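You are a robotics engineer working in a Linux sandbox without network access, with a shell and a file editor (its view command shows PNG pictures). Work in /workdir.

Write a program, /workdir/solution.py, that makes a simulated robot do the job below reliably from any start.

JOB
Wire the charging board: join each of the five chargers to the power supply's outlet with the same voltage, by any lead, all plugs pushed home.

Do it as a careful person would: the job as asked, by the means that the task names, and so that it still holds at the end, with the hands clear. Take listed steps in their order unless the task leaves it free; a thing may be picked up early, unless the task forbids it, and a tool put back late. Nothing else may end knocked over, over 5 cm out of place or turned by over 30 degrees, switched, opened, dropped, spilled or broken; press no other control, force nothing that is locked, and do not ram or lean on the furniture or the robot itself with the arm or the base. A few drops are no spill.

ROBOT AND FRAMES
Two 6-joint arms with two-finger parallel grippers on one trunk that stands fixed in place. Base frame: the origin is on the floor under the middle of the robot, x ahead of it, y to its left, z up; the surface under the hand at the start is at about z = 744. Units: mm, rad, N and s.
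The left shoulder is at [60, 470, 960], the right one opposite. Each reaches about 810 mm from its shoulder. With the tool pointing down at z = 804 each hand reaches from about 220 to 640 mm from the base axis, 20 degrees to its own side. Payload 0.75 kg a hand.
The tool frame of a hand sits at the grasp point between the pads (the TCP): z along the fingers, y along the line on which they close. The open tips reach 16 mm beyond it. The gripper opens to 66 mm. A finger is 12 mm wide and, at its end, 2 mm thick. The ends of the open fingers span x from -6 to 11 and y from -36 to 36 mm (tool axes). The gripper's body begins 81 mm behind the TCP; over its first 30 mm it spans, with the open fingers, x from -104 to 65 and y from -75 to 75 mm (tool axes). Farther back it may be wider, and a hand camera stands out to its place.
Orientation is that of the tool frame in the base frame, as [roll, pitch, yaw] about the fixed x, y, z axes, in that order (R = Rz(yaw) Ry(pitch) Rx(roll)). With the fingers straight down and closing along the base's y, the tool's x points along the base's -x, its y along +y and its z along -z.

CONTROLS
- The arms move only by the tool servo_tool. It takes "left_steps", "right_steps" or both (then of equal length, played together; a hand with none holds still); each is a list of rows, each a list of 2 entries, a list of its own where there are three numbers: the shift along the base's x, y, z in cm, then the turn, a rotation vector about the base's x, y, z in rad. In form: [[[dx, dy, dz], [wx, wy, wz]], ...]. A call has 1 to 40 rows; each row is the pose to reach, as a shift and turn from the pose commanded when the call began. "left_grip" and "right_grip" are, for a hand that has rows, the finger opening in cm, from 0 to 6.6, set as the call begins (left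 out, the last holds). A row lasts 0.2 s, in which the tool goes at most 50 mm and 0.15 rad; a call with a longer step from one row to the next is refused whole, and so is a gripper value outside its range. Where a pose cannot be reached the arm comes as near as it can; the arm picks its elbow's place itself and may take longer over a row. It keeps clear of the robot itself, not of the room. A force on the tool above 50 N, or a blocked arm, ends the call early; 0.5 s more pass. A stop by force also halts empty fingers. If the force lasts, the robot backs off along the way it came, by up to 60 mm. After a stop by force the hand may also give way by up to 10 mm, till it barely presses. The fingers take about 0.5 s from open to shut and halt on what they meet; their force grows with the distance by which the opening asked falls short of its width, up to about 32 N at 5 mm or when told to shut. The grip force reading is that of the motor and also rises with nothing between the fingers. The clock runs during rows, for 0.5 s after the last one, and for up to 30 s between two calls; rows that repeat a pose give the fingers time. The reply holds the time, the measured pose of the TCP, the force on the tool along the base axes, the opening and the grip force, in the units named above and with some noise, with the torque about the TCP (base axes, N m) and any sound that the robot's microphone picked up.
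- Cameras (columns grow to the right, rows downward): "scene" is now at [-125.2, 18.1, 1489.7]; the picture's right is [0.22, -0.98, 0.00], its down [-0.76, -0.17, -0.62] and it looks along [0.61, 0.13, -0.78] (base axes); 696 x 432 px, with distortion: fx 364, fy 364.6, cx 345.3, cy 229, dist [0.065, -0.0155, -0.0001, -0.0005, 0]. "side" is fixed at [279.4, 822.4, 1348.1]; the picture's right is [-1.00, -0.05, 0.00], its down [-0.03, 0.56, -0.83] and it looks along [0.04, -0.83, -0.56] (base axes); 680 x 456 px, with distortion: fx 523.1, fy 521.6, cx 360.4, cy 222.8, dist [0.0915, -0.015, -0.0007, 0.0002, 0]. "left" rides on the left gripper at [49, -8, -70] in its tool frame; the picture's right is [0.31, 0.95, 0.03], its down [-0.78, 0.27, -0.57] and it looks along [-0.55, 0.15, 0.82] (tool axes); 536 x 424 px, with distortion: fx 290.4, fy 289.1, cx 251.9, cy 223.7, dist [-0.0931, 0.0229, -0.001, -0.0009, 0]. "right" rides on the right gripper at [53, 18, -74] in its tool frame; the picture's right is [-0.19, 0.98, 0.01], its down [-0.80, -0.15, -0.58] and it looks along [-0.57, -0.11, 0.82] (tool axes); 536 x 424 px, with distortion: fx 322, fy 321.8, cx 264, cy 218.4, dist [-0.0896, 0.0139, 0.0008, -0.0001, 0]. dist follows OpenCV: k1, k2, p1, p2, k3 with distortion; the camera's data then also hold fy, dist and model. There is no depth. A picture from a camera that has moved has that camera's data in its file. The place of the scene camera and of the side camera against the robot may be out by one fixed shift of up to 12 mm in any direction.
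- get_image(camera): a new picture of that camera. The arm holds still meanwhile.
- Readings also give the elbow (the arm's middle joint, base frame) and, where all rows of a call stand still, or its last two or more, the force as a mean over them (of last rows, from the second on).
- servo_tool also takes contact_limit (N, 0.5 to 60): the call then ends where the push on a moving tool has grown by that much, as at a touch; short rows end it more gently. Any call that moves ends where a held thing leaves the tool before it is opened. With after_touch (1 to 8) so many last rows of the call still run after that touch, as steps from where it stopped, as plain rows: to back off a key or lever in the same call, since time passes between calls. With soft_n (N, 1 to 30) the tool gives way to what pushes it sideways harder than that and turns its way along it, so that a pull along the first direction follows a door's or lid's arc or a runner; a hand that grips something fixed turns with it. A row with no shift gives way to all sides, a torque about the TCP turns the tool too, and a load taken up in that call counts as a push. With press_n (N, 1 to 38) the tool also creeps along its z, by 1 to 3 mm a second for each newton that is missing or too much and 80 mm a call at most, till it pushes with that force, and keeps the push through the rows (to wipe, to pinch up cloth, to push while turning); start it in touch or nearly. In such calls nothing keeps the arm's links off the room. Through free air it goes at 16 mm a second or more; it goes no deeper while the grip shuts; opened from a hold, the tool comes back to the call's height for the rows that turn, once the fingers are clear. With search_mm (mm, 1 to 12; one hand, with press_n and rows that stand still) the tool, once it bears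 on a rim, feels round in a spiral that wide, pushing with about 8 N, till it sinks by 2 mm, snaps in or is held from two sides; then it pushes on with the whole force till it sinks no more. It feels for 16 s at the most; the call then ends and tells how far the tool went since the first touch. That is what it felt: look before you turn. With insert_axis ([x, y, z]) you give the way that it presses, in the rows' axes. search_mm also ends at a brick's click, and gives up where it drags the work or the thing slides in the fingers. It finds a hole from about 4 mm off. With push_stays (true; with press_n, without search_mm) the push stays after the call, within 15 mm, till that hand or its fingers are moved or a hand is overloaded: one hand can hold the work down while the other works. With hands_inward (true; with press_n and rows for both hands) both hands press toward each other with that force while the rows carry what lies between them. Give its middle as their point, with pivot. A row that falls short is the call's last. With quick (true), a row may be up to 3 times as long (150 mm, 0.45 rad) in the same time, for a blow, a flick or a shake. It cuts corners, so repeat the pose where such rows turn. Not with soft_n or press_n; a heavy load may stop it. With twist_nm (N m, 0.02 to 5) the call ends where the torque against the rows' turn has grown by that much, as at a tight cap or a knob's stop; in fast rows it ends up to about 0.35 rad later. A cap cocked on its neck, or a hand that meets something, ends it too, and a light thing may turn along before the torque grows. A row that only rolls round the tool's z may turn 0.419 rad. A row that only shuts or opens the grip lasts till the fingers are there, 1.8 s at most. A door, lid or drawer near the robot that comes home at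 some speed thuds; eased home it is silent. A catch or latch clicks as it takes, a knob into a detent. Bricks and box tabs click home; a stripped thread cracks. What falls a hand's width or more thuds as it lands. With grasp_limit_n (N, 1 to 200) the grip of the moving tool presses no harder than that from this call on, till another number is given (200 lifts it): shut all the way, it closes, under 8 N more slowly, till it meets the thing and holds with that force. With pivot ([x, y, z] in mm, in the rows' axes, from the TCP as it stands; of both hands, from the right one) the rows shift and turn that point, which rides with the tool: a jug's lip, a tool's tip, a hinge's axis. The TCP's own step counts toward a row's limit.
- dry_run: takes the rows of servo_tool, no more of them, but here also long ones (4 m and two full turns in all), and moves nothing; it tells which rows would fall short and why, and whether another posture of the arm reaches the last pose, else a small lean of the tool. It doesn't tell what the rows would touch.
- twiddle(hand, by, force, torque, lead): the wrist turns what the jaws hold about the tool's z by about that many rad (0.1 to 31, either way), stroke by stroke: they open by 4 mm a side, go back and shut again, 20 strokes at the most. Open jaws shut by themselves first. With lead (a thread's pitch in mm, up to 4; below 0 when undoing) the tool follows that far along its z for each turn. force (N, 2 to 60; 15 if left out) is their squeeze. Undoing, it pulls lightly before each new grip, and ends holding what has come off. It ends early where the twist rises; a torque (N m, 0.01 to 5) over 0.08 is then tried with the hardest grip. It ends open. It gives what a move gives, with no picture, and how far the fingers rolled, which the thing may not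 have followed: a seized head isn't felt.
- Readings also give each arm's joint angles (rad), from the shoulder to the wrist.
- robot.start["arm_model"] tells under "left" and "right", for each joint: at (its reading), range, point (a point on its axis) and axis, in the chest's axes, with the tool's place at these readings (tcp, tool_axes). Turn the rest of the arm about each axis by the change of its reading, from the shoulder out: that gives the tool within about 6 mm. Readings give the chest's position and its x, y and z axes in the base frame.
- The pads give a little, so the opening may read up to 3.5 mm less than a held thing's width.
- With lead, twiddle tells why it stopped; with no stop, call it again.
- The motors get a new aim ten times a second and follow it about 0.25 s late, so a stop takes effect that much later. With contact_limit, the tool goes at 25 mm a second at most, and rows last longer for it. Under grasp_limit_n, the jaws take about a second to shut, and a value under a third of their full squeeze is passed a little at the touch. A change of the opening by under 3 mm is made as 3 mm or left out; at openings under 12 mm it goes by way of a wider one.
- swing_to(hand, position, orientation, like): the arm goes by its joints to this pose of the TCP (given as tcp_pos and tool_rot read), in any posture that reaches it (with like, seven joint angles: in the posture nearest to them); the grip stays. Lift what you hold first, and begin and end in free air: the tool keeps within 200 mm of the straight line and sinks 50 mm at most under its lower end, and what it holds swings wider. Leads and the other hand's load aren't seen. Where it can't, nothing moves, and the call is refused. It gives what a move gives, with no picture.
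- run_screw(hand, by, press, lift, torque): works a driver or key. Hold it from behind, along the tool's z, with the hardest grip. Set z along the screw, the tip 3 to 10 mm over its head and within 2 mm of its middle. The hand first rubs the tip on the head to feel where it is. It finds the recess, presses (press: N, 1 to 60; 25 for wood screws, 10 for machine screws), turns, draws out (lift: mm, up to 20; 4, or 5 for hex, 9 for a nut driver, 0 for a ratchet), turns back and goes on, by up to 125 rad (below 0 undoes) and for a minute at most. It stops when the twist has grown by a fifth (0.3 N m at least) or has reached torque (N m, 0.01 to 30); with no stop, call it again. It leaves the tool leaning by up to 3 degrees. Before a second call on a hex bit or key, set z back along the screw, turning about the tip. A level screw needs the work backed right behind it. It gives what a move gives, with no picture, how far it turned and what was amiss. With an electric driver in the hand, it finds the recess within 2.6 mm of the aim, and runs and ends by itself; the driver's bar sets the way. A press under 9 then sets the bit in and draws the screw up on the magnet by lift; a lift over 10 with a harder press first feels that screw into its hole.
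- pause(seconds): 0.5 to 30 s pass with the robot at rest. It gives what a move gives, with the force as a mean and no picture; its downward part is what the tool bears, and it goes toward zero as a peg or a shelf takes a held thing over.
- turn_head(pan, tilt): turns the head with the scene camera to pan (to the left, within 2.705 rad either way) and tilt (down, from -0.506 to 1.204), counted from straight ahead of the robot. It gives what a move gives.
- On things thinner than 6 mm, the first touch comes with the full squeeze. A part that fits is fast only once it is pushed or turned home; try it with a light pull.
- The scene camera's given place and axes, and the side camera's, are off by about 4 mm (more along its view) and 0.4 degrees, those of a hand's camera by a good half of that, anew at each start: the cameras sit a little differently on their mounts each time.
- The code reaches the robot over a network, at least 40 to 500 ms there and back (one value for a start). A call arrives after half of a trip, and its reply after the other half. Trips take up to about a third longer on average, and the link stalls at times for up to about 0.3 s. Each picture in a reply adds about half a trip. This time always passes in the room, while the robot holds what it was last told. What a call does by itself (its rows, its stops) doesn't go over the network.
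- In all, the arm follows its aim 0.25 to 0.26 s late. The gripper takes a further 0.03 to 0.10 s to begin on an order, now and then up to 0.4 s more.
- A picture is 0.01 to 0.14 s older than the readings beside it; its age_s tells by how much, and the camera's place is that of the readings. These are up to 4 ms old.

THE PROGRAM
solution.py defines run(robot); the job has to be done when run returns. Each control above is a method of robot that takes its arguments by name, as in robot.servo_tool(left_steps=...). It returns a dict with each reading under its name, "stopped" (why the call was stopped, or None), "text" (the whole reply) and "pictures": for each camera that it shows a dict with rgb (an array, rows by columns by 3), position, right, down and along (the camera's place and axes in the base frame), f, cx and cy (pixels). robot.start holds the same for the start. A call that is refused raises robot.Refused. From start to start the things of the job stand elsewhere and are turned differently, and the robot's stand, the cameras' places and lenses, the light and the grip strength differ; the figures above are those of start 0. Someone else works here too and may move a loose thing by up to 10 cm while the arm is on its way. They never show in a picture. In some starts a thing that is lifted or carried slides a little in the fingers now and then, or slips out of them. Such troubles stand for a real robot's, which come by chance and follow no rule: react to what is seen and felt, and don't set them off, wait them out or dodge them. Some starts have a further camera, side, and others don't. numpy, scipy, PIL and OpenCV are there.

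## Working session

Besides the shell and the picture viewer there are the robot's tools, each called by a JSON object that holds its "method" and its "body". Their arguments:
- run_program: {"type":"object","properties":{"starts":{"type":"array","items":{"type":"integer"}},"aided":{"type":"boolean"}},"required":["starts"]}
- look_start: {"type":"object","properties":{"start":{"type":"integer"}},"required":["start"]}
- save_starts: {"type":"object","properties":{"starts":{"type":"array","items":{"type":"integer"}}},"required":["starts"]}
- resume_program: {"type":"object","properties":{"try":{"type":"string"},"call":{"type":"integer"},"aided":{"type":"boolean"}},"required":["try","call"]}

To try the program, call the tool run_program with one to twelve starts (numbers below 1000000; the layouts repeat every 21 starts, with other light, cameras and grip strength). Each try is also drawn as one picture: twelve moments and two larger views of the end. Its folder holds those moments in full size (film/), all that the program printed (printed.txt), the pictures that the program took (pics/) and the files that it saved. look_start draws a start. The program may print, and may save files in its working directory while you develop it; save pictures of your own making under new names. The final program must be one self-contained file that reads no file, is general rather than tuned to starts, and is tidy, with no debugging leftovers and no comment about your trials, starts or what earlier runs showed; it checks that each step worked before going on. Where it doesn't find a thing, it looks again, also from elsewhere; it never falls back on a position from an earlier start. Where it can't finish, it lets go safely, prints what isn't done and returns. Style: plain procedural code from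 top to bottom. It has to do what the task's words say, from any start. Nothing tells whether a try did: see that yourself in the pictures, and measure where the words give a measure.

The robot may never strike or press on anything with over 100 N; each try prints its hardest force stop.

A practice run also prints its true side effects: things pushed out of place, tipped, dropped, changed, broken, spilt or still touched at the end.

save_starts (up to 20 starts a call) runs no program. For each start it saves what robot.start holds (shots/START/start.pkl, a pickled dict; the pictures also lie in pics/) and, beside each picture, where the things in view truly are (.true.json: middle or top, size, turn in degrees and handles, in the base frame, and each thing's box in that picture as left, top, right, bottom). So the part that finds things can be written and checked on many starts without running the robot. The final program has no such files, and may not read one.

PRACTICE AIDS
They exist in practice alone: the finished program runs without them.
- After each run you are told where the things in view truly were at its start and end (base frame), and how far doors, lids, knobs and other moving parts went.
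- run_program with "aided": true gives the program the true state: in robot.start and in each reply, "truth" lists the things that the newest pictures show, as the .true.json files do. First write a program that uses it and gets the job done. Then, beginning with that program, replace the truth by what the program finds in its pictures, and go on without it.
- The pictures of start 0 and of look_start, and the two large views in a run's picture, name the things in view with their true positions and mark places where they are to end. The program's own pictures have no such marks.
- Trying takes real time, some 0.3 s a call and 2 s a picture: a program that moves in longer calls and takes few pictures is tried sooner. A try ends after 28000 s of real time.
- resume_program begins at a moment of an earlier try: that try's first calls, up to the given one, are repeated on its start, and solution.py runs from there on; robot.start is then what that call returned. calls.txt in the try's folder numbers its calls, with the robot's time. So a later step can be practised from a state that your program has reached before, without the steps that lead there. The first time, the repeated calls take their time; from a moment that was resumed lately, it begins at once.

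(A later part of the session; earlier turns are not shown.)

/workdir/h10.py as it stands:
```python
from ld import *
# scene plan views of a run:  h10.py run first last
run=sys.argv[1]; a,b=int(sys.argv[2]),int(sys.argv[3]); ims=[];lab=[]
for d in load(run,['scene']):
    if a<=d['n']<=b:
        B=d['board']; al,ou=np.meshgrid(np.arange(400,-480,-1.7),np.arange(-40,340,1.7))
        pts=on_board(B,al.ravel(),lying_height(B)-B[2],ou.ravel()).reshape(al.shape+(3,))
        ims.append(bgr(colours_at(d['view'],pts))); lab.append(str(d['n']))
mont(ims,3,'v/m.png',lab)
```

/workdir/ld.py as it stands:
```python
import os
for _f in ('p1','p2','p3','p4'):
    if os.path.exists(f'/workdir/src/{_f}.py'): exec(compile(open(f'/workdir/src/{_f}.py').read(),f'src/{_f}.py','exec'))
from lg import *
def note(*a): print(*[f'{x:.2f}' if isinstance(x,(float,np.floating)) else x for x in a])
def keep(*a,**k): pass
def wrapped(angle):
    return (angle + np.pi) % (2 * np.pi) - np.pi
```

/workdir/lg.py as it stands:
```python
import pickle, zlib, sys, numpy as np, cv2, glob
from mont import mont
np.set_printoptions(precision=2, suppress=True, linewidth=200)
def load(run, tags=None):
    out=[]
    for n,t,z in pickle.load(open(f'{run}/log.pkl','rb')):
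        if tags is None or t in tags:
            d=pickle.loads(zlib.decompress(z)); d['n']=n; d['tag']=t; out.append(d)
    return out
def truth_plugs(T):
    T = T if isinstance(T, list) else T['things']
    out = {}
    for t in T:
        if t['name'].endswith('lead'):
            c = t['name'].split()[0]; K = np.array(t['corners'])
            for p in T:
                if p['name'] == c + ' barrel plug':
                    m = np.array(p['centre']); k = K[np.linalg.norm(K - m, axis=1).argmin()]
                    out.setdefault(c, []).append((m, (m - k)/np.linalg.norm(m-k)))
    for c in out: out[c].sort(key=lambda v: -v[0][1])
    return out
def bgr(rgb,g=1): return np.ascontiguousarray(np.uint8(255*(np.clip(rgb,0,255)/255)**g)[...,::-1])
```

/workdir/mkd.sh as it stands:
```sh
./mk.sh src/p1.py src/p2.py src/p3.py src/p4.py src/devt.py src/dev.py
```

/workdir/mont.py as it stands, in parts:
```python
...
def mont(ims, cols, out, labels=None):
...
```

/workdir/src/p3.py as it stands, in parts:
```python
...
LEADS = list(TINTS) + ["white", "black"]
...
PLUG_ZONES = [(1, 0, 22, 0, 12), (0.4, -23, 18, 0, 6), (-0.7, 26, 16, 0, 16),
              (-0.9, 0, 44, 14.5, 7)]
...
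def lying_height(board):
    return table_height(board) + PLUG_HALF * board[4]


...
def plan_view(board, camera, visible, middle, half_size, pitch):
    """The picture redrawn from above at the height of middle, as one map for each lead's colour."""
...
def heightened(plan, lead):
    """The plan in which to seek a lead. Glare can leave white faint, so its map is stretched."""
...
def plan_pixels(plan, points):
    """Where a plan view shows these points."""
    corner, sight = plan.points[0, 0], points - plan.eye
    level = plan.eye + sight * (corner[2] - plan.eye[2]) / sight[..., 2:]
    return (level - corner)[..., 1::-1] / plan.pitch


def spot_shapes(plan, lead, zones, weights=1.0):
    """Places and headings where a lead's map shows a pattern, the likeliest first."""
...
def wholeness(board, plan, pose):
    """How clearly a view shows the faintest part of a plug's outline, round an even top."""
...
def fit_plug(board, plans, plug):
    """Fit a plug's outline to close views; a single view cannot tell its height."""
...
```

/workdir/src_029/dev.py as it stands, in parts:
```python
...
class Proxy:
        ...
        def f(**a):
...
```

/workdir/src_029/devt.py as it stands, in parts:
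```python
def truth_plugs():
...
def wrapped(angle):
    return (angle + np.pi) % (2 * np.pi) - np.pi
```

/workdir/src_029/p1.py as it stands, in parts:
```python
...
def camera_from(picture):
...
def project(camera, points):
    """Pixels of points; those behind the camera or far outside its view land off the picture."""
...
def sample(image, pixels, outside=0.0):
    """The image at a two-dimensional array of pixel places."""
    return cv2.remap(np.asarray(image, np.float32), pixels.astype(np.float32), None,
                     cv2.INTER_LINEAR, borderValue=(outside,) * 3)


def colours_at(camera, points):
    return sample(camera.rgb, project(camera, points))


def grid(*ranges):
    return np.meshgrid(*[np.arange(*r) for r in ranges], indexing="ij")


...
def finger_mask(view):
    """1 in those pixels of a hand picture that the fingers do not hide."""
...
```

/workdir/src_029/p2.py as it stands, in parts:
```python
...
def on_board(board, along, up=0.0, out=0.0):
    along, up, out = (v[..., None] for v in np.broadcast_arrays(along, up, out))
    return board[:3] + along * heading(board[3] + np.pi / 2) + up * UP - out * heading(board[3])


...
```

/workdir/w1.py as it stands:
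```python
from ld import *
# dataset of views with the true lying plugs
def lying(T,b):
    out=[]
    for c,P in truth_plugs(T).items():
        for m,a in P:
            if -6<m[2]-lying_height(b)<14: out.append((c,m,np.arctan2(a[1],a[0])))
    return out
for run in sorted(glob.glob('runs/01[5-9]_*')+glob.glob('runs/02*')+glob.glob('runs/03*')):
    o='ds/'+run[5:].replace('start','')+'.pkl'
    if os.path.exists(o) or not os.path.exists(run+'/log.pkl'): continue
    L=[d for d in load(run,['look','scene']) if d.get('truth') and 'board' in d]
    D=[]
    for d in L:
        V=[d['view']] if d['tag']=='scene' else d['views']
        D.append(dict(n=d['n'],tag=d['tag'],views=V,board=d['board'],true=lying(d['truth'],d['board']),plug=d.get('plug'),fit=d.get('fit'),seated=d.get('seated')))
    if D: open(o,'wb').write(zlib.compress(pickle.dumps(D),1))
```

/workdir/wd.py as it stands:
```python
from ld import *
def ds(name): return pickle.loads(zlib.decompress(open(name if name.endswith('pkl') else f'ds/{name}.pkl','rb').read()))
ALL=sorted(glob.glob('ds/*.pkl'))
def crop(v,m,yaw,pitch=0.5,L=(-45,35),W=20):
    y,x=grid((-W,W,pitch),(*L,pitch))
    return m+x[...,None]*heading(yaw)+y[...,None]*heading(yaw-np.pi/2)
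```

{"method": "save_starts", "body": {"starts": [1000,1001,1002,1003,1004,1005,1006,1007,1008,1009,1010,1011,1012,1013,1014,1015,1016,1017,1018,1019]}}

```text
shots/1000: start.pkl, pics/000_scene.true.json, pics/000_right.true.json, pics/000_left.true.json, pics/000_side.true.json
shots/1001: start.pkl, pics/000_scene.true.json, pics/000_right.true.json, pics/000_left.true.json, pics/000_side.true.json
shots/1002: start.pkl, pics/000_scene.true.json, pics/000_right.true.json, pics/000_left.true.json, pics/000_side.true.json
shots/1003: start.pkl, pics/000_scene.true.json, pics/000_right.true.json, pics/000_left.true.json, pics/000_side.true.json
shots/1004: start.pkl, pics/000_scene.true.json, pics/000_right.true.json, pics/000_left.true.json, pics/000_side.true.json
shots/1005: start.pkl, pics/000_scene.true.json, pics/000_right.true.json, pics/000_left.true.json, pics/000_side.true.json
shots/1006: start.pkl, pics/000_scene.true.json, pics/000_right.true.json, pics/000_left.true.json, pics/000_side.true.json
shots/1007: start.pkl, pics/000_scene.true.json, pics/000_right.true.json, pics/000_left.true.json, pics/000_side.true.json
shots/1008: start.pkl, pics/000_scene.true.json, pics/000_right.true.json, pics/000_left.true.json, pics/000_side.true.json
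shots/1009: start.pkl, pics/000_scene.true.json, pics/000_right.true.json, pics/000_left.true.json, pics/000_side.true.json
shots/1010: start.pkl, pics/000_scene.true.json, pics/000_right.true.json, pics/000_left.true.json, pics/000_side.true.json
shots/1011: start.pkl, pics/000_scene.true.json, pics/000_right.true.json, pics/000_left.true.json, pics/000_side.true.json
shots/1012: start.pkl, pics/000_scene.true.json, pics/000_right.true.json, pics/000_left.true.json, pics/000_side.true.json
shots/1013: start.pkl, pics/000_scene.true.json, pics/000_right.true.json, pics/000_left.true.json, pics/000_side.true.json
shots/1014: start.pkl, pics/000_scene.true.json, pics/000_right.true.json, pics/000_left.true.json, pics/000_side.true.json
shots/1015: start.pkl, pics/000_scene.true.json, pics/000_right.true.json, pics/000_left.true.json, pics/000_side.true.json
shots/1016: start.pkl, pics/000_scene.true.json, pics/000_right.true.json, pics/000_left.true.json, pics/000_side.true.json
shots/1017: start.pkl, pics/000_scene.true.json, pics/000_right.true.json, pics/000_left.true.json, pics/000_side.true.json
shots/1018: start.pkl, pics/000_scene.true.json, pics/000_right.true.json, pics/000_left.true.json, pics/000_side.true.json
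shots/1019: start.pkl, pics/000_scene.true.json, pics/000_right.true.json, pics/000_left.true.json, pics/000_side.true.json
```

{"method": "save_starts", "body": {"starts": [1020,1021,1022,1023,1024,1025,1026,1027,1028,1029,1030,1031,1032,1033,1034,1035,1036,1037,1038,1039]}}

```text
shots/1020: start.pkl, pics/000_scene.true.json, pics/000_right.true.json, pics/000_left.true.json, pics/000_side.true.json
shots/1021: start.pkl, pics/000_scene.true.json, pics/000_right.true.json, pics/000_left.true.json, pics/000_side.true.json
shots/1022: start.pkl, pics/000_scene.true.json, pics/000_right.true.json, pics/000_left.true.json, pics/000_side.true.json
shots/1023: start.pkl, pics/000_scene.true.json, pics/000_right.true.json, pics/000_left.true.json, pics/000_side.true.json
shots/1024: start.pkl, pics/000_scene.true.json, pics/000_right.true.json, pics/000_left.true.json, pics/000_side.true.json
shots/1025: start.pkl, pics/000_scene.true.json, pics/000_right.true.json, pics/000_left.true.json, pics/000_side.true.json
shots/1026: start.pkl, pics/000_scene.true.json, pics/000_right.true.json, pics/000_left.true.json, pics/000_side.true.json
shots/1027: start.pkl, pics/000_scene.true.json, pics/000_right.true.json, pics/000_left.true.json, pics/000_side.true.json
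shots/1028: start.pkl, pics/000_scene.true.json, pics/000_right.true.json, pics/000_left.true.json, pics/000_side.true.json
shots/1029: start.pkl, pics/000_scene.true.json, pics/000_right.true.json, pics/000_left.true.json, pics/000_side.true.json
shots/1030: start.pkl, pics/000_scene.true.json, pics/000_right.true.json, pics/000_left.true.json, pics/000_side.true.json
shots/1031: start.pkl, pics/000_scene.true.json, pics/000_right.true.json, pics/000_left.true.json, pics/000_side.true.json
shots/1032: start.pkl, pics/000_scene.true.json, pics/000_right.true.json, pics/000_left.true.json, pics/000_side.true.json
shots/1033: start.pkl, pics/000_scene.true.json, pics/000_right.true.json, pics/000_left.true.json, pics/000_side.true.json
shots/1034: start.pkl, pics/000_scene.true.json, pics/000_right.true.json, pics/000_left.true.json, pics/000_side.true.json
shots/1035: start.pkl, pics/000_scene.true.json, pics/000_right.true.json, pics/000_left.true.json, pics/000_side.true.json
shots/1036: start.pkl, pics/000_scene.true.json, pics/000_right.true.json, pics/000_left.true.json, pics/000_side.true.json
shots/1037: start.pkl, pics/000_scene.true.json, pics/000_right.true.json, pics/000_left.true.json, pics/000_side.true.json
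shots/1038: start.pkl, pics/000_scene.true.json, pics/000_right.true.json, pics/000_left.true.json, pics/000_side.true.json
shots/1039: start.pkl, pics/000_scene.true.json, pics/000_right.true.json, pics/000_left.true.json, pics/000_side.true.json
```

{"method": "save_starts", "body": {"starts": [1040,1041,1042,1043,1044,1045,1046,1047,1048,1049,1050,1051,1052,1053,1054,1055,1056,1057,137,78]}}

```text
shots/1040: start.pkl, pics/000_scene.true.json, pics/000_right.true.json, pics/000_left.true.json, pics/000_side.true.json
shots/1041: start.pkl, pics/000_scene.true.json, pics/000_right.true.json, pics/000_left.true.json, pics/000_side.true.json
shots/1042: start.pkl, pics/000_scene.true.json, pics/000_right.true.json, pics/000_left.true.json, pics/000_side.true.json
shots/1043: start.pkl, pics/000_scene.true.json, pics/000_right.true.json, pics/000_left.true.json, pics/000_side.true.json
shots/1044: start.pkl, pics/000_scene.true.json, pics/000_right.true.json, pics/000_left.true.json, pics/000_side.true.json
shots/1045: start.pkl, pics/000_scene.true.json, pics/000_right.true.json, pics/000_left.true.json, pics/000_side.true.json
shots/1046: start.pkl, pics/000_scene.true.json, pics/000_right.true.json, pics/000_left.true.json, pics/000_side.true.json
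shots/1047: start.pkl, pics/000_scene.true.json, pics/000_right.true.json, pics/000_left.true.json, pics/000_side.true.json
shots/1048: start.pkl, pics/000_scene.true.json, pics/000_right.true.json, pics/000_left.true.json, pics/000_side.true.json
shots/1049: start.pkl, pics/000_scene.true.json, pics/000_right.true.json, pics/000_left.true.json, pics/000_side.true.json
shots/1050: start.pkl, pics/000_scene.true.json, pics/000_right.true.json, pics/000_left.true.json, pics/000_side.true.json
shots/1051: start.pkl, pics/000_scene.true.json, pics/000_right.true.json, pics/000_left.true.json, pics/000_side.true.json
shots/1052: start.pkl, pics/000_scene.true.json, pics/000_right.true.json, pics/000_left.true.json, pics/000_side.true.json
shots/1053: start.pkl, pics/000_scene.true.json, pics/000_right.true.json, pics/000_left.true.json, pics/000_side.true.json
shots/1054: start.pkl, pics/000_scene.true.json, pics/000_right.true.json, pics/000_left.true.json, pics/000_side.true.json
shots/1055: start.pkl, pics/000_scene.true.json, pics/000_right.true.json, pics/000_left.true.json, pics/000_side.true.json
shots/1056: start.pkl, pics/000_scene.true.json, pics/000_right.true.json, pics/000_left.true.json, pics/000_side.true.json
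shots/1057: start.pkl, pics/000_scene.true.json, pics/000_right.true.json, pics/000_left.true.json, pics/000_side.true.json
shots/137: start.pkl, pics/000_scene.true.json, pics/000_right.true.json, pics/000_left.true.json, pics/000_side.true.json
shots/78: start.pkl, pics/000_scene.true.json, pics/000_right.true.json, pics/000_left.true.json, pics/000_side.true.json
```

```bash
cd /workdir && ./mkd.sh; cat > w11.py <<'P'
from wd import *
import json
ims=[];lab=[]
for s in [137,78]+list(range(1000,1058)):
    S=pickle.load(open(f'shots/{s}/start.pkl','rb')); c=camera_from(S['pictures']['scene']); T=json.load(open(f'shots/{s}/pics/000_scene.true.json')); P=truth_plugs(T)
    m=np.mean([m for v in P.values() for m,a in v],0); x,y=grid((190,-150,-3.2),(310,-310,-3.2))
    ims.append(bgr(colours_at(c,m+np.stack([x,y,0*x],-1)))); lab.append(str(s))
mont(ims,8,'v/m.png',lab)
P
python3 w11.py
```

```text
(no output)
```

View /workdir/v/m.png

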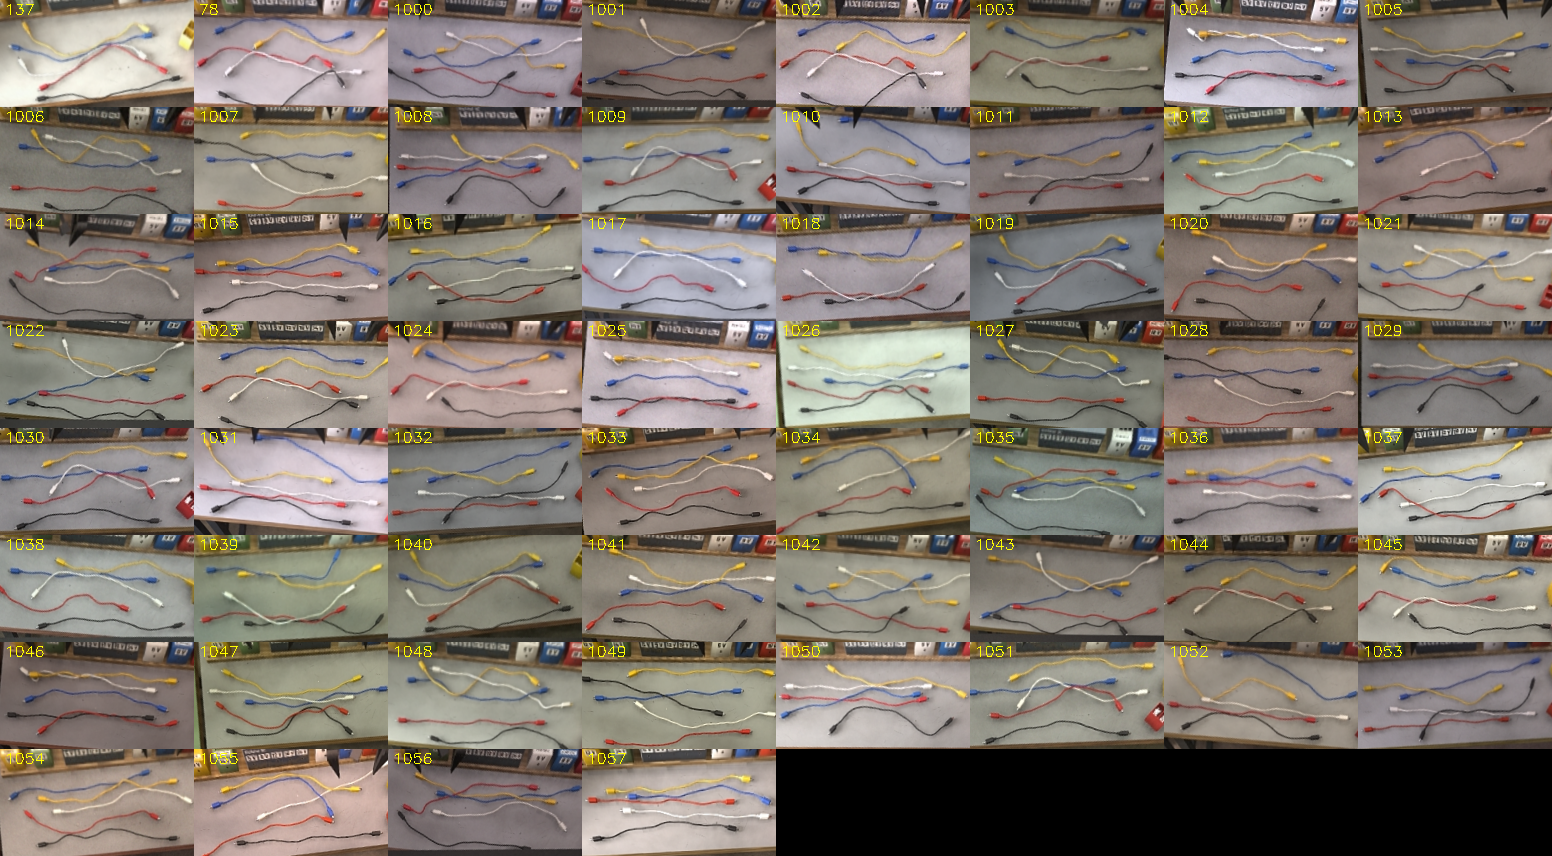

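{"method": "run_program", "body": {"starts": [137,1026,1031,1037,1004,1056], "aided": true}}

```text
start 137: the program ran to its end; ended at 1519 s after 771 calls; force stops 1, the hardest at 50 N; side effects: none; picture: runs/033_start137/film.png
truly, at the start (base frame, mm): black lead middle [273.0, 45.0, 738.0]; black barrel plug middle [251.0, 261.0, 742.0], turned 108.0 degrees; black barrel plug middle [317.0, -170.0, 742.0], turned -49.0 degrees; red lead middle [373.0, 65.0, 739.0]; red barrel plug middle [287.0, 255.0, 742.0], turned 168.0 degrees; red barrel plug middle [344.0, -130.0, 742.0], turned 164.0 degrees; white lead middle [377.0, 133.0, 738.0]; white barrel plug middle [363.0, 323.0, 742.0], turned 109.0 degrees; white barrel plug middle [391.0, -64.0, 742.0], turned -69.0 degrees; blue lead middle [410.0, 132.0, 738.0]; blue barrel plug middle [415.0, 343.0, 742.0], turned 97.0 degrees; blue barrel plug middle [455.0, -80.0, 742.0], turned -30.0 degrees; yellow lead middle [433.0, 126.0, 740.0]; yellow barrel plug middle [480.0, 311.0, 742.0], turned 118.0 degrees; yellow barrel plug middle [475.0, -73.0, 743.0], turned 151.0 degrees; insert box middle [443.0, -210.0, 758.0], turned -122.0 degrees
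truly, at the end (base frame, mm): black lead middle [445.0, -49.0, 753.0]; black barrel plug middle [526.0, 90.0, 771.0], turned 95.0 degrees; black barrel plug middle [555.0, -170.0, 771.0], turned 166.0 degrees; red lead middle [408.0, 245.0, 754.0]; red barrel plug middle [493.0, 376.0, 771.0], turned -84.0 degrees; red barrel plug middle [521.0, 129.0, 771.0], turned 142.0 degrees; white lead middle [421.0, 142.0, 752.0]; white barrel plug middle [503.0, 287.0, 771.0], turned -87.0 degrees; white barrel plug middle [530.0, 50.0, 771.0], turned 96.0 degrees; blue lead middle [425.0, 95.0, 755.0]; blue barrel plug middle [513.0, 206.0, 771.0], turned 176.0 degrees; blue barrel plug middle [538.0, -21.0, 772.0], turned -81.0 degrees; yellow lead middle [440.0, 28.0, 749.0]; yellow barrel plug middle [517.0, 167.0, 771.0], turned -145.0 degrees; yellow barrel plug middle [547.0, -96.0, 772.0], turned -84.0 degrees; lock cylinder middle [342.0, 566.0, 759.0], turned -84.0 degrees

start 1026: the program ran to its end; ended at 2716 s after 1547 calls; force stops 0; side effects: none; picture: runs/033_start1026/film.png
truly, at the start (base frame, mm): black lead middle [322.0, 113.0, 744.0]; black barrel plug middle [284.0, 321.0, 747.0], turned -176.0 degrees; black barrel plug middle [291.0, -76.0, 747.0], turned -161.0 degrees; red lead middle [343.0, 151.0, 745.0]; red barrel plug middle [368.0, 364.0, 747.0], turned 178.0 degrees; red barrel plug middle [350.0, -59.0, 747.0], turned -107.0 degrees; white lead middle [402.0, 142.0, 745.0]; white barrel plug middle [417.0, 360.0, 747.0], turned 24.0 degrees; white barrel plug middle [395.0, -76.0, 747.0], turned -50.0 degrees; blue lead middle [394.0, 31.0, 744.0]; blue barrel plug middle [378.0, 246.0, 747.0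], turned 160.0 degrees; blue barrel plug middle [426.0, -185.0, 747.0], turned -8.0 degrees; yellow lead middle [437.0, 113.0, 744.0]; yellow barrel plug middle [478.0, 324.0, 747.0], turned -177.0 degrees; yellow barrel plug middle [460.0, -102.0, 747.0], turned 52.0 degrees; insert box middle [377.0, -321.0, 763.0], turned -109.0 degrees
truly, at the end (base frame, mm): black lead middle [422.0, 199.0, 759.0]; black barrel plug middle [510.0, 328.0, 775.0], turned -87.0 degrees; black barrel plug middle [529.0, 79.0, 775.0], turned 149.0 degrees; red lead middle [429.0, 108.0, 759.0]; red barrel plug middle [517.0, 239.0, 775.0], turned 166.0 degrees; red barrel plug middle [534.0, 5.0, 775.0], turned 95.0 degrees; white lead middle [432.0, -75.0, 755.0]; white barrel plug middle [407.0, 136.0, 747.0], turned 133.0 degrees; white barrel plug middle [551.0, -220.0, 776.0], turned -15.0 degrees; blue lead middle [430.0, 33.0, 756.0]; blue barrel plug middle [524.0, 153.0, 775.0], turned -169.0 degrees; blue barrel plug middle [540.0, -71.0, 775.0], turned -88.0 degrees; yellow lead middle [442.0, -23.0, 756.0]; yellow barrel plug middle [526.0, 116.0, 775.0], turned 177.0 degrees; yellow barrel plug middle [546.0, -146.0, 775.0], turned 142.0 degrees; lock cylinder middle [364.0, 523.0, 765.0], turned -86.0 degrees
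Not done: the red charger is not joined to its outlet.

start 1031: the program ran to its end; ended at 1058 s after 628 calls; force stops 0; side effects: none; picture: runs/033_start1031/film.png
truly, at the start (base frame, mm): black lead middle [309.0, 58.0, 749.0]; black barrel plug middle [298.0, 266.0, 753.0], turned -8.0 degrees; black barrel plug middle [256.0, -153.0, 753.0], turned -89.0 degrees; red lead middle [340.0, 82.0, 749.0]; red barrel plug middle [367.0, 301.0, 753.0], turned 140.0 degrees; red barrel plug middle [313.0, -137.0, 753.0], turned -17.0 degrees; white lead middle [349.0, -21.0, 749.0]; white barrel plug middle [380.0, 197.0, 753.0], turned -175.0 degrees; white barrel plug middle [319.0, -240.0, 753.0], turned -6.0 degrees; blue lead middle [460.0, -74.0, 749.0]; blue barrel plug middle [525.0, 130.0, 753.0], turned 92.0 degrees; blue barrel plug middle [390.0, -276.0, 753.0], turned -102.0 degrees; yellow lead middle [415.0, 119.0, 750.0]; yellow barrel plug middle [507.0, 290.0, 753.0], turned 109.0 degrees; yellow barrel plug middle [390.0, -94.0, 753.0], turned -84.0 degrees; insert box middle [278.0, -309.0, 768.0], turned -123.0 degrees
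truly, at the end (base frame, mm): black lead middle [434.0, 168.0, 762.0]; black barrel plug middle [545.0, 278.0, 782.0], turned -177.0 degrees; black barrel plug middle [521.0, 30.0, 782.0], turned 93.0 degrees; red lead middle [425.0, 75.0, 764.0]; red barrel plug middle [537.0, 188.0, 782.0], turned -177.0 degrees; red barrel plug middle [514.0, -49.0, 782.0], turned -99.0 degrees; white lead middle [416.0, 4.0, 762.0]; white barrel plug middle [529.0, 108.0, 782.0], turned -141.0 degrees; white barrel plug middle [507.0, -120.0, 782.0], turned 145.0 degrees; blue lead middle [426.0, -120.0, 767.0]; blue barrel plug middle [518.0, -10.0, 783.0], turned 85.0 degrees; blue barrel plug middle [493.0, -269.0, 782.0], turned 162.0 degrees; yellow lead middle [420.0, -46.0, 761.0]; yellow barrel plug middle [525.0, 68.0, 782.0], turned -170.0 degrees; yellow barrel plug middle [500.0, -195.0, 782.0], turned 103.0 degrees; left case latch middle [520.0, -601.0, 973.0], turned to 85.0 degrees (shut 0.0, open 85.0)
truly, parts that move: left case latch turns from 0 (shut) to 85 (open) degrees: 85 at the start, 85 to 85 on the way, 85 at the end

start 1037: the program ran to its end; ended at 850 s after 507 calls; force stops 0; side effects: none; picture: runs/033_start1037/film.png
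truly, at the start (base frame, mm): black lead middle [357.0, -134.0, 742.0]; black barrel plug middle [318.0, 82.0, 745.0], turned -164.0 degrees; black barrel plug middle [397.0, -350.0, 745.0], turned 20.0 degrees; red lead middle [347.0, -20.0, 744.0]; red barrel plug middle [398.0, 177.0, 745.0], turned 36.0 degrees; red barrel plug middle [354.0, -229.0, 745.0], turned 19.0 degrees; white lead middle [404.0, -108.0, 742.0]; white barrel plug middle [361.0, 107.0, 745.0], turned -95.0 degrees; white barrel plug middle [423.0, -325.0, 745.0], turned 75.0 degrees; blue lead middle [444.0, 36.0, 742.0]; blue barrel plug middle [382.0, 237.0, 745.0], turned 77.0 degrees; blue barrel plug middle [450.0, -182.0, 745.0], turned -35.0 degrees; yellow lead middle [483.0, -54.0, 742.0]; yellow barrel plug middle [474.0, 161.0, 745.0], turned 16.0 degrees; yellow barrel plug middle [549.0, -256.0, 745.0], turned 54.0 degrees; insert box middle [361.0, -410.0, 762.0], turned -100.0 degrees
truly, at the end (base frame, mm): black lead middle [453.0, -201.0, 756.0]; black barrel plug middle [535.0, -62.0, 774.0], turned -84.0 degrees; black barrel plug middle [561.0, -322.0, 774.0], turned -102.0 degrees; red lead middle [439.0, -50.0, 756.0]; red barrel plug middle [523.0, 52.0, 774.0], turned 100.0 degrees; red barrel plug middle [546.0, -173.0, 774.0], turned 91.0 degrees; white lead middle [427.0, 8.0, 755.0]; white barrel plug middle [515.0, 135.0, 774.0], turned -114.0 degrees; white barrel plug middle [539.0, -100.0, 774.0], turned 121.0 degrees; blue lead middle [422.0, 87.0, 754.0]; blue barrel plug middle [506.0, 225.0, 774.0], turned 152.0 degrees; blue barrel plug middle [531.0, -24.0, 774.0], turned -85.0 degrees; yellow lead middle [448.0, -120.0, 754.0]; yellow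 barrel plug middle [527.0, 14.0, 773.0], turned 98.0 degrees; yellow barrel plug middle [554.0, -248.0, 774.0], turned -93.0 degrees; insert box middle [369.0, -509.0, 762.0], turned -82.0 degrees

start 1004: the program ran to its end; ended at 1028 s after 541 calls; force stops 0; side effects: none; picture: runs/033_start1004/film.png
truly, at the start (base frame, mm): black lead middle [352.0, 16.0, 748.0]; black barrel plug middle [353.0, 236.0, 749.0], turned -4.0 degrees; black barrel plug middle [344.0, -204.0, 750.0], turned -94.0 degrees; red lead middle [342.0, -64.0, 751.0]; red barrel plug middle [305.0, 139.0, 750.0], turned 127.0 degrees; red barrel plug middle [327.0, -278.0, 749.0], turned -131.0 degrees; white lead middle [469.0, 5.0, 748.0]; white barrel plug middle [489.0, 194.0, 751.0], turned 144.0 degrees; white barrel plug middle [431.0, -208.0, 750.0], turned 173.0 degrees; blue lead middle [419.0, -31.0, 746.0]; blue barrel plug middle [402.0, 182.0, 749.0], turned -151.0 degrees; blue barrel plug middle [374.0, -244.0, 749.0], turned 36.0 degrees; yellow lead middle [479.0, -62.0, 748.0]; yellow barrel plug middle [478.0, 158.0, 756.0], turned -7.0 degrees; yellow barrel plug middle [460.0, -281.0, 749.0], turned -3.0 degrees; insert box middle [306.0, -393.0, 764.0], turned -116.0 degrees
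truly, at the end (base frame, mm): black lead middle [403.0, -221.0, 762.0]; black barrel plug middle [511.0, -101.0, 779.0], turned -95.0 degrees; black barrel plug middle [489.0, -360.0, 779.0], turned 86.0 degrees; red lead middle [484.0, 86.0, 777.0]; red barrel plug middle [535.0, 188.0, 779.0], turned 28.0 degrees; red barrel plug middle [514.0, -61.0, 779.0], turned -12.0 degrees; white lead middle [420.0, -96.0, 762.0]; white barrel plug middle [520.0, 18.0, 779.0], turned 87.0 degrees; white barrel plug middle [501.0, -211.0, 779.0], turned 109.0 degrees; blue lead middle [418.0, -10.0, 760.0]; blue barrel plug middle [528.0, 98.0, 779.0], turned 135.0 degrees; blue barrel plug middle [507.0, -140.0, 779.0], turned 136.0 degrees; yellow lead middle [414.0, -136.0, 761.0]; yellow barrel plug middle [518.0, -22.0, 779.0], turned 87.0 degrees; yellow barrel plug middle [495.0, -285.0, 779.0], turned -95.0 degrees; left case latch middle [539.0, -676.0, 982.0], turned to 85.0 degrees (shut 0.0, open 85.0)
truly, parts that move: left case latch turns from 0 (shut) to 85 (open) degrees: 85 at the start, 85 to 85 on the way, 85 at the end

start 1056: the program ran to its end; ended at 895 s after 531 calls; force stops 0; side effects: none; picture: runs/033_start1056/film.png
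truly, at the start (base frame, mm): black lead middle [255.0, -85.0, 739.0]; black barrel plug middle [336.0, 105.0, 742.0], turned 112.0 degrees; black barrel plug middle [225.0, -299.0, 742.0], turned -35.0 degrees; red lead middle [406.0, -109.0, 740.0]; red barrel plug middle [361.0, 86.0, 743.0], turned 155.0 degrees; red barrel plug middle [422.0, -322.0, 742.0], turned 158.0 degrees; white lead middle [350.0, -225.0, 739.0]; white barrel plug middle [345.0, -11.0, 742.0], turned 144.0 degrees; white barrel plug middle [296.0, -415.0, 742.0], turned -82.0 degrees; blue lead middle [395.0, -241.0, 740.0]; blue barrel plug middle [404.0, -23.0, 744.0], turned -8.0 degrees; blue barrel plug middle [416.0, -458.0, 742.0], turned 26.0 degrees; yellow lead middle [406.0, -163.0, 740.0]; yellow barrel plug middle [462.0, 46.0, 742.0], turned 161.0 degrees; yellow barrel plug middle [375.0, -379.0, 742.0], turned -81.0 degrees; square spindle middle [318.0, 299.0, 756.0], turned -96.0 degrees
truly, at the end (base frame, mm): black lead middle [361.0, -332.0, 752.0]; black barrel plug middle [470.0, -213.0, 771.0], turned 94.0 degrees; black barrel plug middle [443.0, -473.0, 771.0], turned -97.0 degrees; red lead middle [396.0, -54.0, 752.0]; red barrel plug middle [499.0, 74.0, 771.0], turned -140.0 degrees; red barrel plug middle [474.0, -175.0, 771.0], turned -136.0 degrees; white lead middle [377.0, -124.0, 755.0]; white barrel plug middle [490.0, -16.0, 771.0], turned -100.0 degrees; white barrel plug middle [466.0, -250.0, 771.0], turned -128.0 degrees; blue lead middle [369.0, -200.0, 752.0]; blue barrel plug middle [481.0, -100.0, 771.0], turned 50.0 degrees; blue barrel plug middle [458.0, -324.0, 771.0], turned 86.0 degrees; yellow lead middle [386.0, -238.0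, 759.0]; yellow barrel plug middle [478.0, -138.0, 771.0], turned -97.0 degrees; yellow barrel plug middle [451.0, -399.0, 771.0], turned -93.0 degrees; insert box middle [331.0, -538.0, 758.0], turned -105.0 degrees
```

```bash
cd /workdir && cp -r src src_033; python3 ev.py runs/033_start10{31,37,04,56} | grep == | cut -c1-70; python3 ev.py runs/033_start137 | sed 's/moved[^|]*//' | cut -c1-300;  python3 ev.py runs/033_start1026 | sed 's/moved[^|]*//' | cut -c1-200 | head -32; python3 h10.py runs/033_start1026 60 760
```

```text
== runs/033_start1031 pairs True out 0.5 z-range 1 OK steps 15 gaps [1
== runs/033_start1037 pairs True out 0.4 z-range 1 OK steps 10 gaps [0
== runs/033_start1004 pairs True out 0.7 z-range 0 OK steps 11 gaps [0
== runs/033_start1056 pairs True out 0.4 z-range 0 OK steps 12 gaps [0
== runs/033_start137 pairs True out 0.1 z-range 1 OK steps 17 gaps [0.5, 0.0, -0.5, -0.5, -0.5, 1.0, 1.0, 1.0, 0.0, 0.5] forces  24+0.5 20+0.7 24+0.3 20+1.3 28+0.1 24+-0.5 20+-0.1 16+0.8 24+-0.0 24+-0.2
  [104] white to 2 [42 69] yaw 0.00 s1.00 | fit 0.00 
  [116] white to 2 [54 124] yaw 2.97 s0.84 | fit -0.00 
  [129] blue to 2 [223 90] yaw 1.22 s0.95 | hold l behind 46 room [12. 12.]   | cl 2.50 h 1.11 lat 3.90 | lay at [174 115] 0
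  [201] sweep | swept [('white', 212, 149, 0.6), ('red', 153, 234, 0.89), ('white', 212, 148, 0.62), ('bla
  [366] white to 6 [-147 82] yaw -0.52 s0.95 | fit -0.00 
  [378] white to 6 [-61 164] yaw -1.22 s0.54 | fit -0.00 
  [390] sweep | swept [('black', 161, 269, 0.76), ('blue', 71, -1, 0.79), ('blue', 59, 162, 0.4), ('black'
  [427] white to 6 [-85 134] yaw 1.73 s2.52 | fit 0.00 
  [439] sweep | swept [('black', 160, 269, 0.68), ('blue', 71, -2, 0.8), ('blue', 69, 162, 0.31), ('black'
  [518] blue to 7 [-207 103] yaw -1.22 s0.93 | hold r direct behind 1 room [12. 8.] roll 0.15 m -0.63 | cl 11.10 h 2.81 lat -1.76 | front [-0.45 0.67 3.52] | push 20 [-1.38 1.09 -9.29] | ['stop 7 (right hand): the force on the tool passed its limit at 50 N (the readings are'] | SEATED 7
  [558] yellow to 8 [-202 74] yaw -1.92 s0.42 | hold r behind 1 room [5.5 12.]  flip m -0.31 | cl 10.70 h 1.34 lat 0.43 | lay at [-245 130] 0
  [677] black to 5 [43 230] yaw 1.92 s0.94 | hold l direct behind 1 room [12. 12.] roll 0.30 m -0.46 | cl 12.80 h 3.38 lat -0.36 | front [-0.4 0.11 4.05] | push 16 [1.02 0.06 -0.29] | FAILED | front [0.27 1.04 3.97] | push 24 [1.36 3.45 -9.27] | [BLK] | SEATED 5
== runs/033_start1026 pairs False out 117.5 z-range 29 BAD steps 45 gaps [] forces  16+0.4 20+-0.0 20+0.4 16+1.0 16+0.2 16+0.3 16+0.5 20+0.1 16+0.2
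  [65] white to 3 [10 112] yaw 1.92 s0.75 | fit -0.00 
  [115] white to 2 [38 62] yaw 0.00 s0.58 | fit 0.00 
  [400] sweep | swept [('white', 286, 104, 0.64), ('white', -148, 169, 0.56), ('white', -147, 167, 0.53)]
  [475] white to 5 [-159 126] yaw -0.87 s1.10 | fit 0.15 
  [487] white to 5 [-229 60] yaw -0.17 s0.74 | fit -0.00 
  [499] sweep | swept []
  [536] white to 5 [-47 142] yaw 1.57 s0.52 | fit 0.11 
  [548] sweep | swept []
  [585] white to 5 [-159 126] yaw -0.87 s1.11 | fit 0.19 
  [598] pull white | cable [-154 136] 0.54 [0. 12.] | cable [-57 146] 0.60 [0. 0.] | cable [-41 113] 0.01 [5.5 6.]
  [634] white to 5 [-159 126] yaw -0.87 s1.06 | fit 0.23 
  [646] white to 5 [-222 80] yaw 2.79 s0.68 | fit -0.00 
  [659] sweep | swept [('white', 64, 130, 0.31)]
  [696] white to 5 [-229 60] yaw -0.17 s0.65 | fit -0.00 
  [708] sweep | swept []
  [745] white to 5 [-47 142] yaw 1.57 s0.51 | fit 0.02 
  [757] pull white | cable [-152 138] 0.55 [0. 12.] | cable [-57 146] 0.60 [1. 0.] | cable [-46 109] 0.03 [5.5 6.]
  [792] white to 5 [-159 126] yaw -0.87 s1.11 | fit 0.20 
  [804] white to 5 [-222 80] yaw 2.79 s0.72 | fit -0.00 
  [817] sweep | swept []
  [854] white to 5 [-47 142] yaw 1.57 s0.52 | fit 0.13 
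  [866] sweep | swept []
  [903] white to 5 [-161 126] yaw -1.05 s1.09 | fit 0.12 
  [916] pull white | cable [-151 137] 0.58 [0. 12.] | cable [-57 146] 0.61 [0. 0.] | cable [-54 121] -0.01 [0. 0.]
  [951] white to 5 [-150 131] yaw 2.27 s1.05 | fit 0.05 
  [963] white to 5 [-229 60] yaw -0.17 s0.73 | fit -0.00 
  [975] sweep | swept []
  [1012] white to 5 [-222 80] yaw 2.79 s0.61 | fit 0.00 
  [1024] sweep | swept []
  [1061] white to 5 [-47 142] yaw 1.57 s0.50 | fit 0.01 
  [1073] pull white | cable [-154 137] 0.56 [0. 12.] | cable [-57 146] 0.60 [0. 0.] | cable [-49 113] 0.06 [5.5 0.]
```

```bash
cd /workdir && python3 w1.py; sed -i 's/i\[0\]+9\]/i[0]+13]/' w3.py; python3 w3.py; cat > w12.py <<'P'
from wd import *
ims=[];lab=[]
for d in ds('sw/033_1026.pkl')[-1:]:
    b=d['board']
    for v in d['views']:
        for c,m,y in d['true']:
            if c=='white' and sample(finger_mask(v),project(v,crop(v,m,y,1,(-25,22),10))).min()>0.9:
                p=heightened(plan_view(b,v,finger_mask(v),np.r_[m[:2],lying_height(b)],(150,150),1.0),'white')
                pts=crop(v,m,y,0.5,(-90,40),45)
                ims+=[np.hstack([bgr(colours_at(v,pts)),cv2.cvtColor(np.uint8(255*sample(p.maps['white'],plan_pixels(p,pts))),8)])]
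                S=spot_shapes(p,'white',PLUG_ZONES); k=int(np.argmin([np.linalg.norm(s.place-m) for s in S])); f=fit_plug(b,[p],S[k])
                lab+=[f'rank {k} d {np.linalg.norm(S[k].place-m):.0f} {wrapped(S[k].yaw-y):.1f} fit {f.score:.2f} whole {wholeness(b,p,np.r_[f.place,f.yaw,f.pitch,f.roll]):.2f}']
s=[d for d in ds('033_1026') if d['tag']=='scene'][-1]; al,ou=np.meshgrid(np.arange(330,-360,-1.33),np.arange(-10,230,1.33))
ims.append(bgr(colours_at(s['views'][0],on_board(b,al,lying_height(b)-b[2],ou)),2)); lab.append('')
mont(ims,3,'v/m.png',lab)
P
python3 w12.py
```

```text
033_1026 [(400, 12, 2), (499, 12, 1)]; 033_137 [(201, 12, 2), (390, 12, 1)]; 
```

View /workdir/v/m.png

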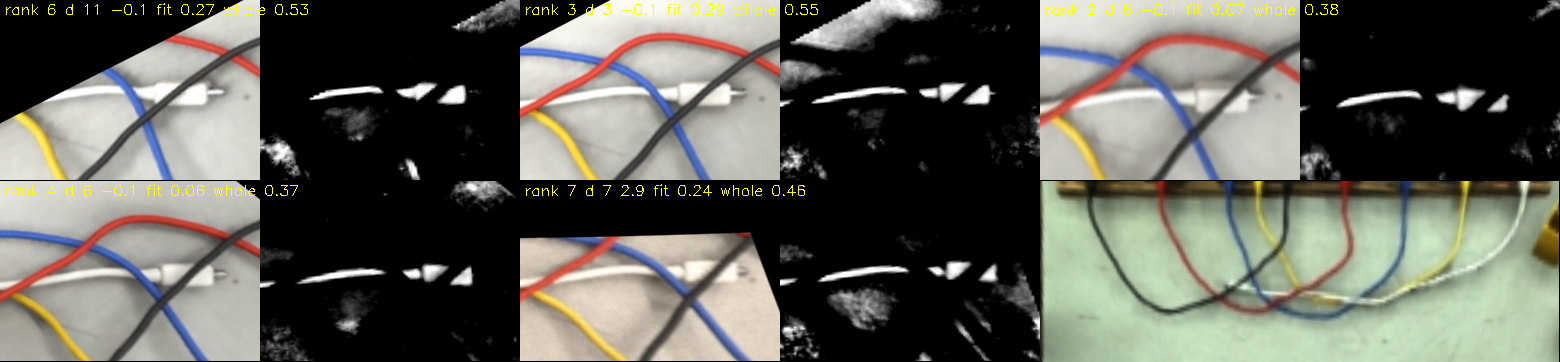

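```bash
cd /workdir && grep -A16 '^\[518 ' runs/033_start137/notes.txt | sed 's/  */ /g' | cut -c1-150 | tail -12; python3 - <<'P'
from ld import *
for m in load('runs/033_start137',['moves'])[0]['moves']:
    if 548<=m['n']<=556: print(m['n'],len(m['rows']),(m['rows'][:,0,0].max()*10).round(),m['tcp_pos'],m['ft_force'],m['joint angles'],m['stopped'])
P
cat > w13.py <<'P'
from wd import *
# how often has a lead fewer strong head finds than free plugs
for f in [f for f in ALL if f>'ds/027']:
    o=[]
    for d in ds(f):
        if d['tag']!='scene' or len(d['seated'])>=4: continue
        b=d['board'];c=d['views'][0]; P=plan_view(b,c,np.ones(c.rgb.shape[:2]),on_board(b,-40,lying_height(b)-b[2],140),(210,460),2.0)
        w=[]
        for lead in LEADS:
            if lead in d['seated'].values(): continue
            S=[s.score for s in spot_shapes(P,lead,PLUG_ZONES)]+[0,0]; w.append((S[1],lead))
        o.append(f'{min(w)[0]:.2f}{min(w)[1][:3]}')
    print(f[3:-4],*o[:7])
P
python3 w13.py
```

```text
[544 1078s] front [-0.45 0.67 3.52] 10.90 [-8.2 -5.7 3.6]
[547 1082s] push 4 [-1.17 1.53 -2.24] 10.90 [-13.1 -9. 3.5]
[548 1084s] push 8 [-1.01 1.38 -3.45] 10.90 [-18.1 -11.7 4.3]
[549 1085s] push 12 [-1.44 1.26 -5.06] 10.90 [-24.5 -14.2 6.1]
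[550 1088s] push 16 [-1.4 1.12 -7.47] 10.90 [-17.6 -8.7 6. ]
[551 1091s] REPLY servo_tool ['heard: snap']
[551 1091s] push 20 [-1.38 1.09 -9.29] 10.70 [-18.1 -8.4 7.3]
[552 1093s] REPLY servo_tool ['stopped in row 7 (right hand): the force on the tool passed its limit at 50 N (the readings are']
[552 1093s] more -0.13
[555 1098s] SEATED 7
[558 1103s] ---- PLUG yellow to 8 [-202 74] yaw -1.92 score 0.42
[567 1119s] fit 0.89 moved [ 0.48 -0.45 0.62] dyaw -0.07 pitch 0.02
548 4 11.0 [526.6, -21.1, 786.8] [-18.1, -11.7, 4.3] [0.737, 0.904, 0.0, 1.183, 0.22, 0.454, 0.51] None
549 4 10.0 [528.2, -21.2, 786.7] [-24.5, -14.2, 6.1] [0.737, 0.909, 0.0, 1.173, 0.206, 0.461, 0.52] None
550 10 10.0 [530.5, -20.8, 786.5] [-17.6, -8.7, 6.0] [0.735, 0.916, 0.0, 1.162, 0.202, 0.461, 0.524] None
551 10 20.0 [532.4, -20.7, 786.5] [-18.1, -8.4, 7.3] [0.733, 0.923, 0.0, 1.148, 0.204, 0.475, 0.515] None
552 10 32.0 [532.4, -20.3, 786.4] [2.8, 2.3, 4.2] [0.73, 0.925, 0.0, 1.14, 0.223, 0.485, 0.494] stopped in row 7 (right hand): the force on the tool passed its limit at 50 N (the readings are from after the stop); the commanded pose is now the measured one
553 4 8.0 [532.5, -20.7, 786.4] [-11.3, -7.7, 5.9] [0.73, 0.927, 0.0, 1.134, 0.216, 0.494, 0.494] None
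554 3 0.0 [537.1, -23.5, 786.7] [-5.2, -2.3, 2.3] [0.721, 0.929, 0.0, 1.131, 0.218, 0.49, 0.497] None
555 5 -9.0 [519.9, -40.5, 820.2] [8.2, 7.3, -2.9] [0.717, 0.791, 0.0, 1.279, 0.227, 0.496, 0.476] None
556 3 3.0 [520.8, -41.6, 898.0] [0.5, -0.1, -4.2] [0.717, 0.672, 0.0, 1.216, 0.159, 0.672, 0.557] None
027_109 0.76bla 0.71whi 0.76bla 0.79bla
027_126 0.67whi 0.65whi 0.99bla 0.99bla
027_128 0.76whi 0.77whi 0.75whi 0.83blu 0.83blu
027_129 0.69bla 0.71bla 0.71bla 0.70bla
027_131 0.67whi 0.69whi 0.97bla 0.96bla
027_134 0.59whi 0.61whi 0.69bla 0.71bla
027_136 0.78whi 0.79whi 0.79whi 0.92bla 1.14blu
027_98 0.61whi 0.78bla 0.76bla 0.79bla 0.79bla
029_134 0.62whi 0.63whi 0.73bla 0.71bla
029_137 0.19yel 0.82bla 0.81bla 0.82bla 0.80bla 0.74whi 0.70whi
029_139 0.44whi 0.72yel 0.88blu 0.95bla
029_141 0.65bla 0.66bla 0.61bla 0.70bla
029_142 0.47whi 0.49whi 0.47whi 0.49whi 0.93bla
029_143 0.85bla 0.84bla 0.84bla 0.85bla 0.86bla
029_144 0.86bla 0.89bla 0.90whi 0.91bla
033_1004 0.86yel 0.95bla 0.96bla 0.97bla 0.95bla
033_1026 0.45yel 0.45yel 0.66whi 0.64whi 0.62whi 0.67whi
033_1031 0.49whi 0.48whi 0.47whi 0.47whi 0.68blu 0.63blu
033_1037 0.59whi 0.61whi 0.61whi 1.06blu
033_1056 0.63bla 0.65bla 0.62bla 0.65bla 0.65bla
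033_137 0.19yel 0.82bla 0.81bla 0.81bla 0.81bla 0.82bla 0.80bla
```

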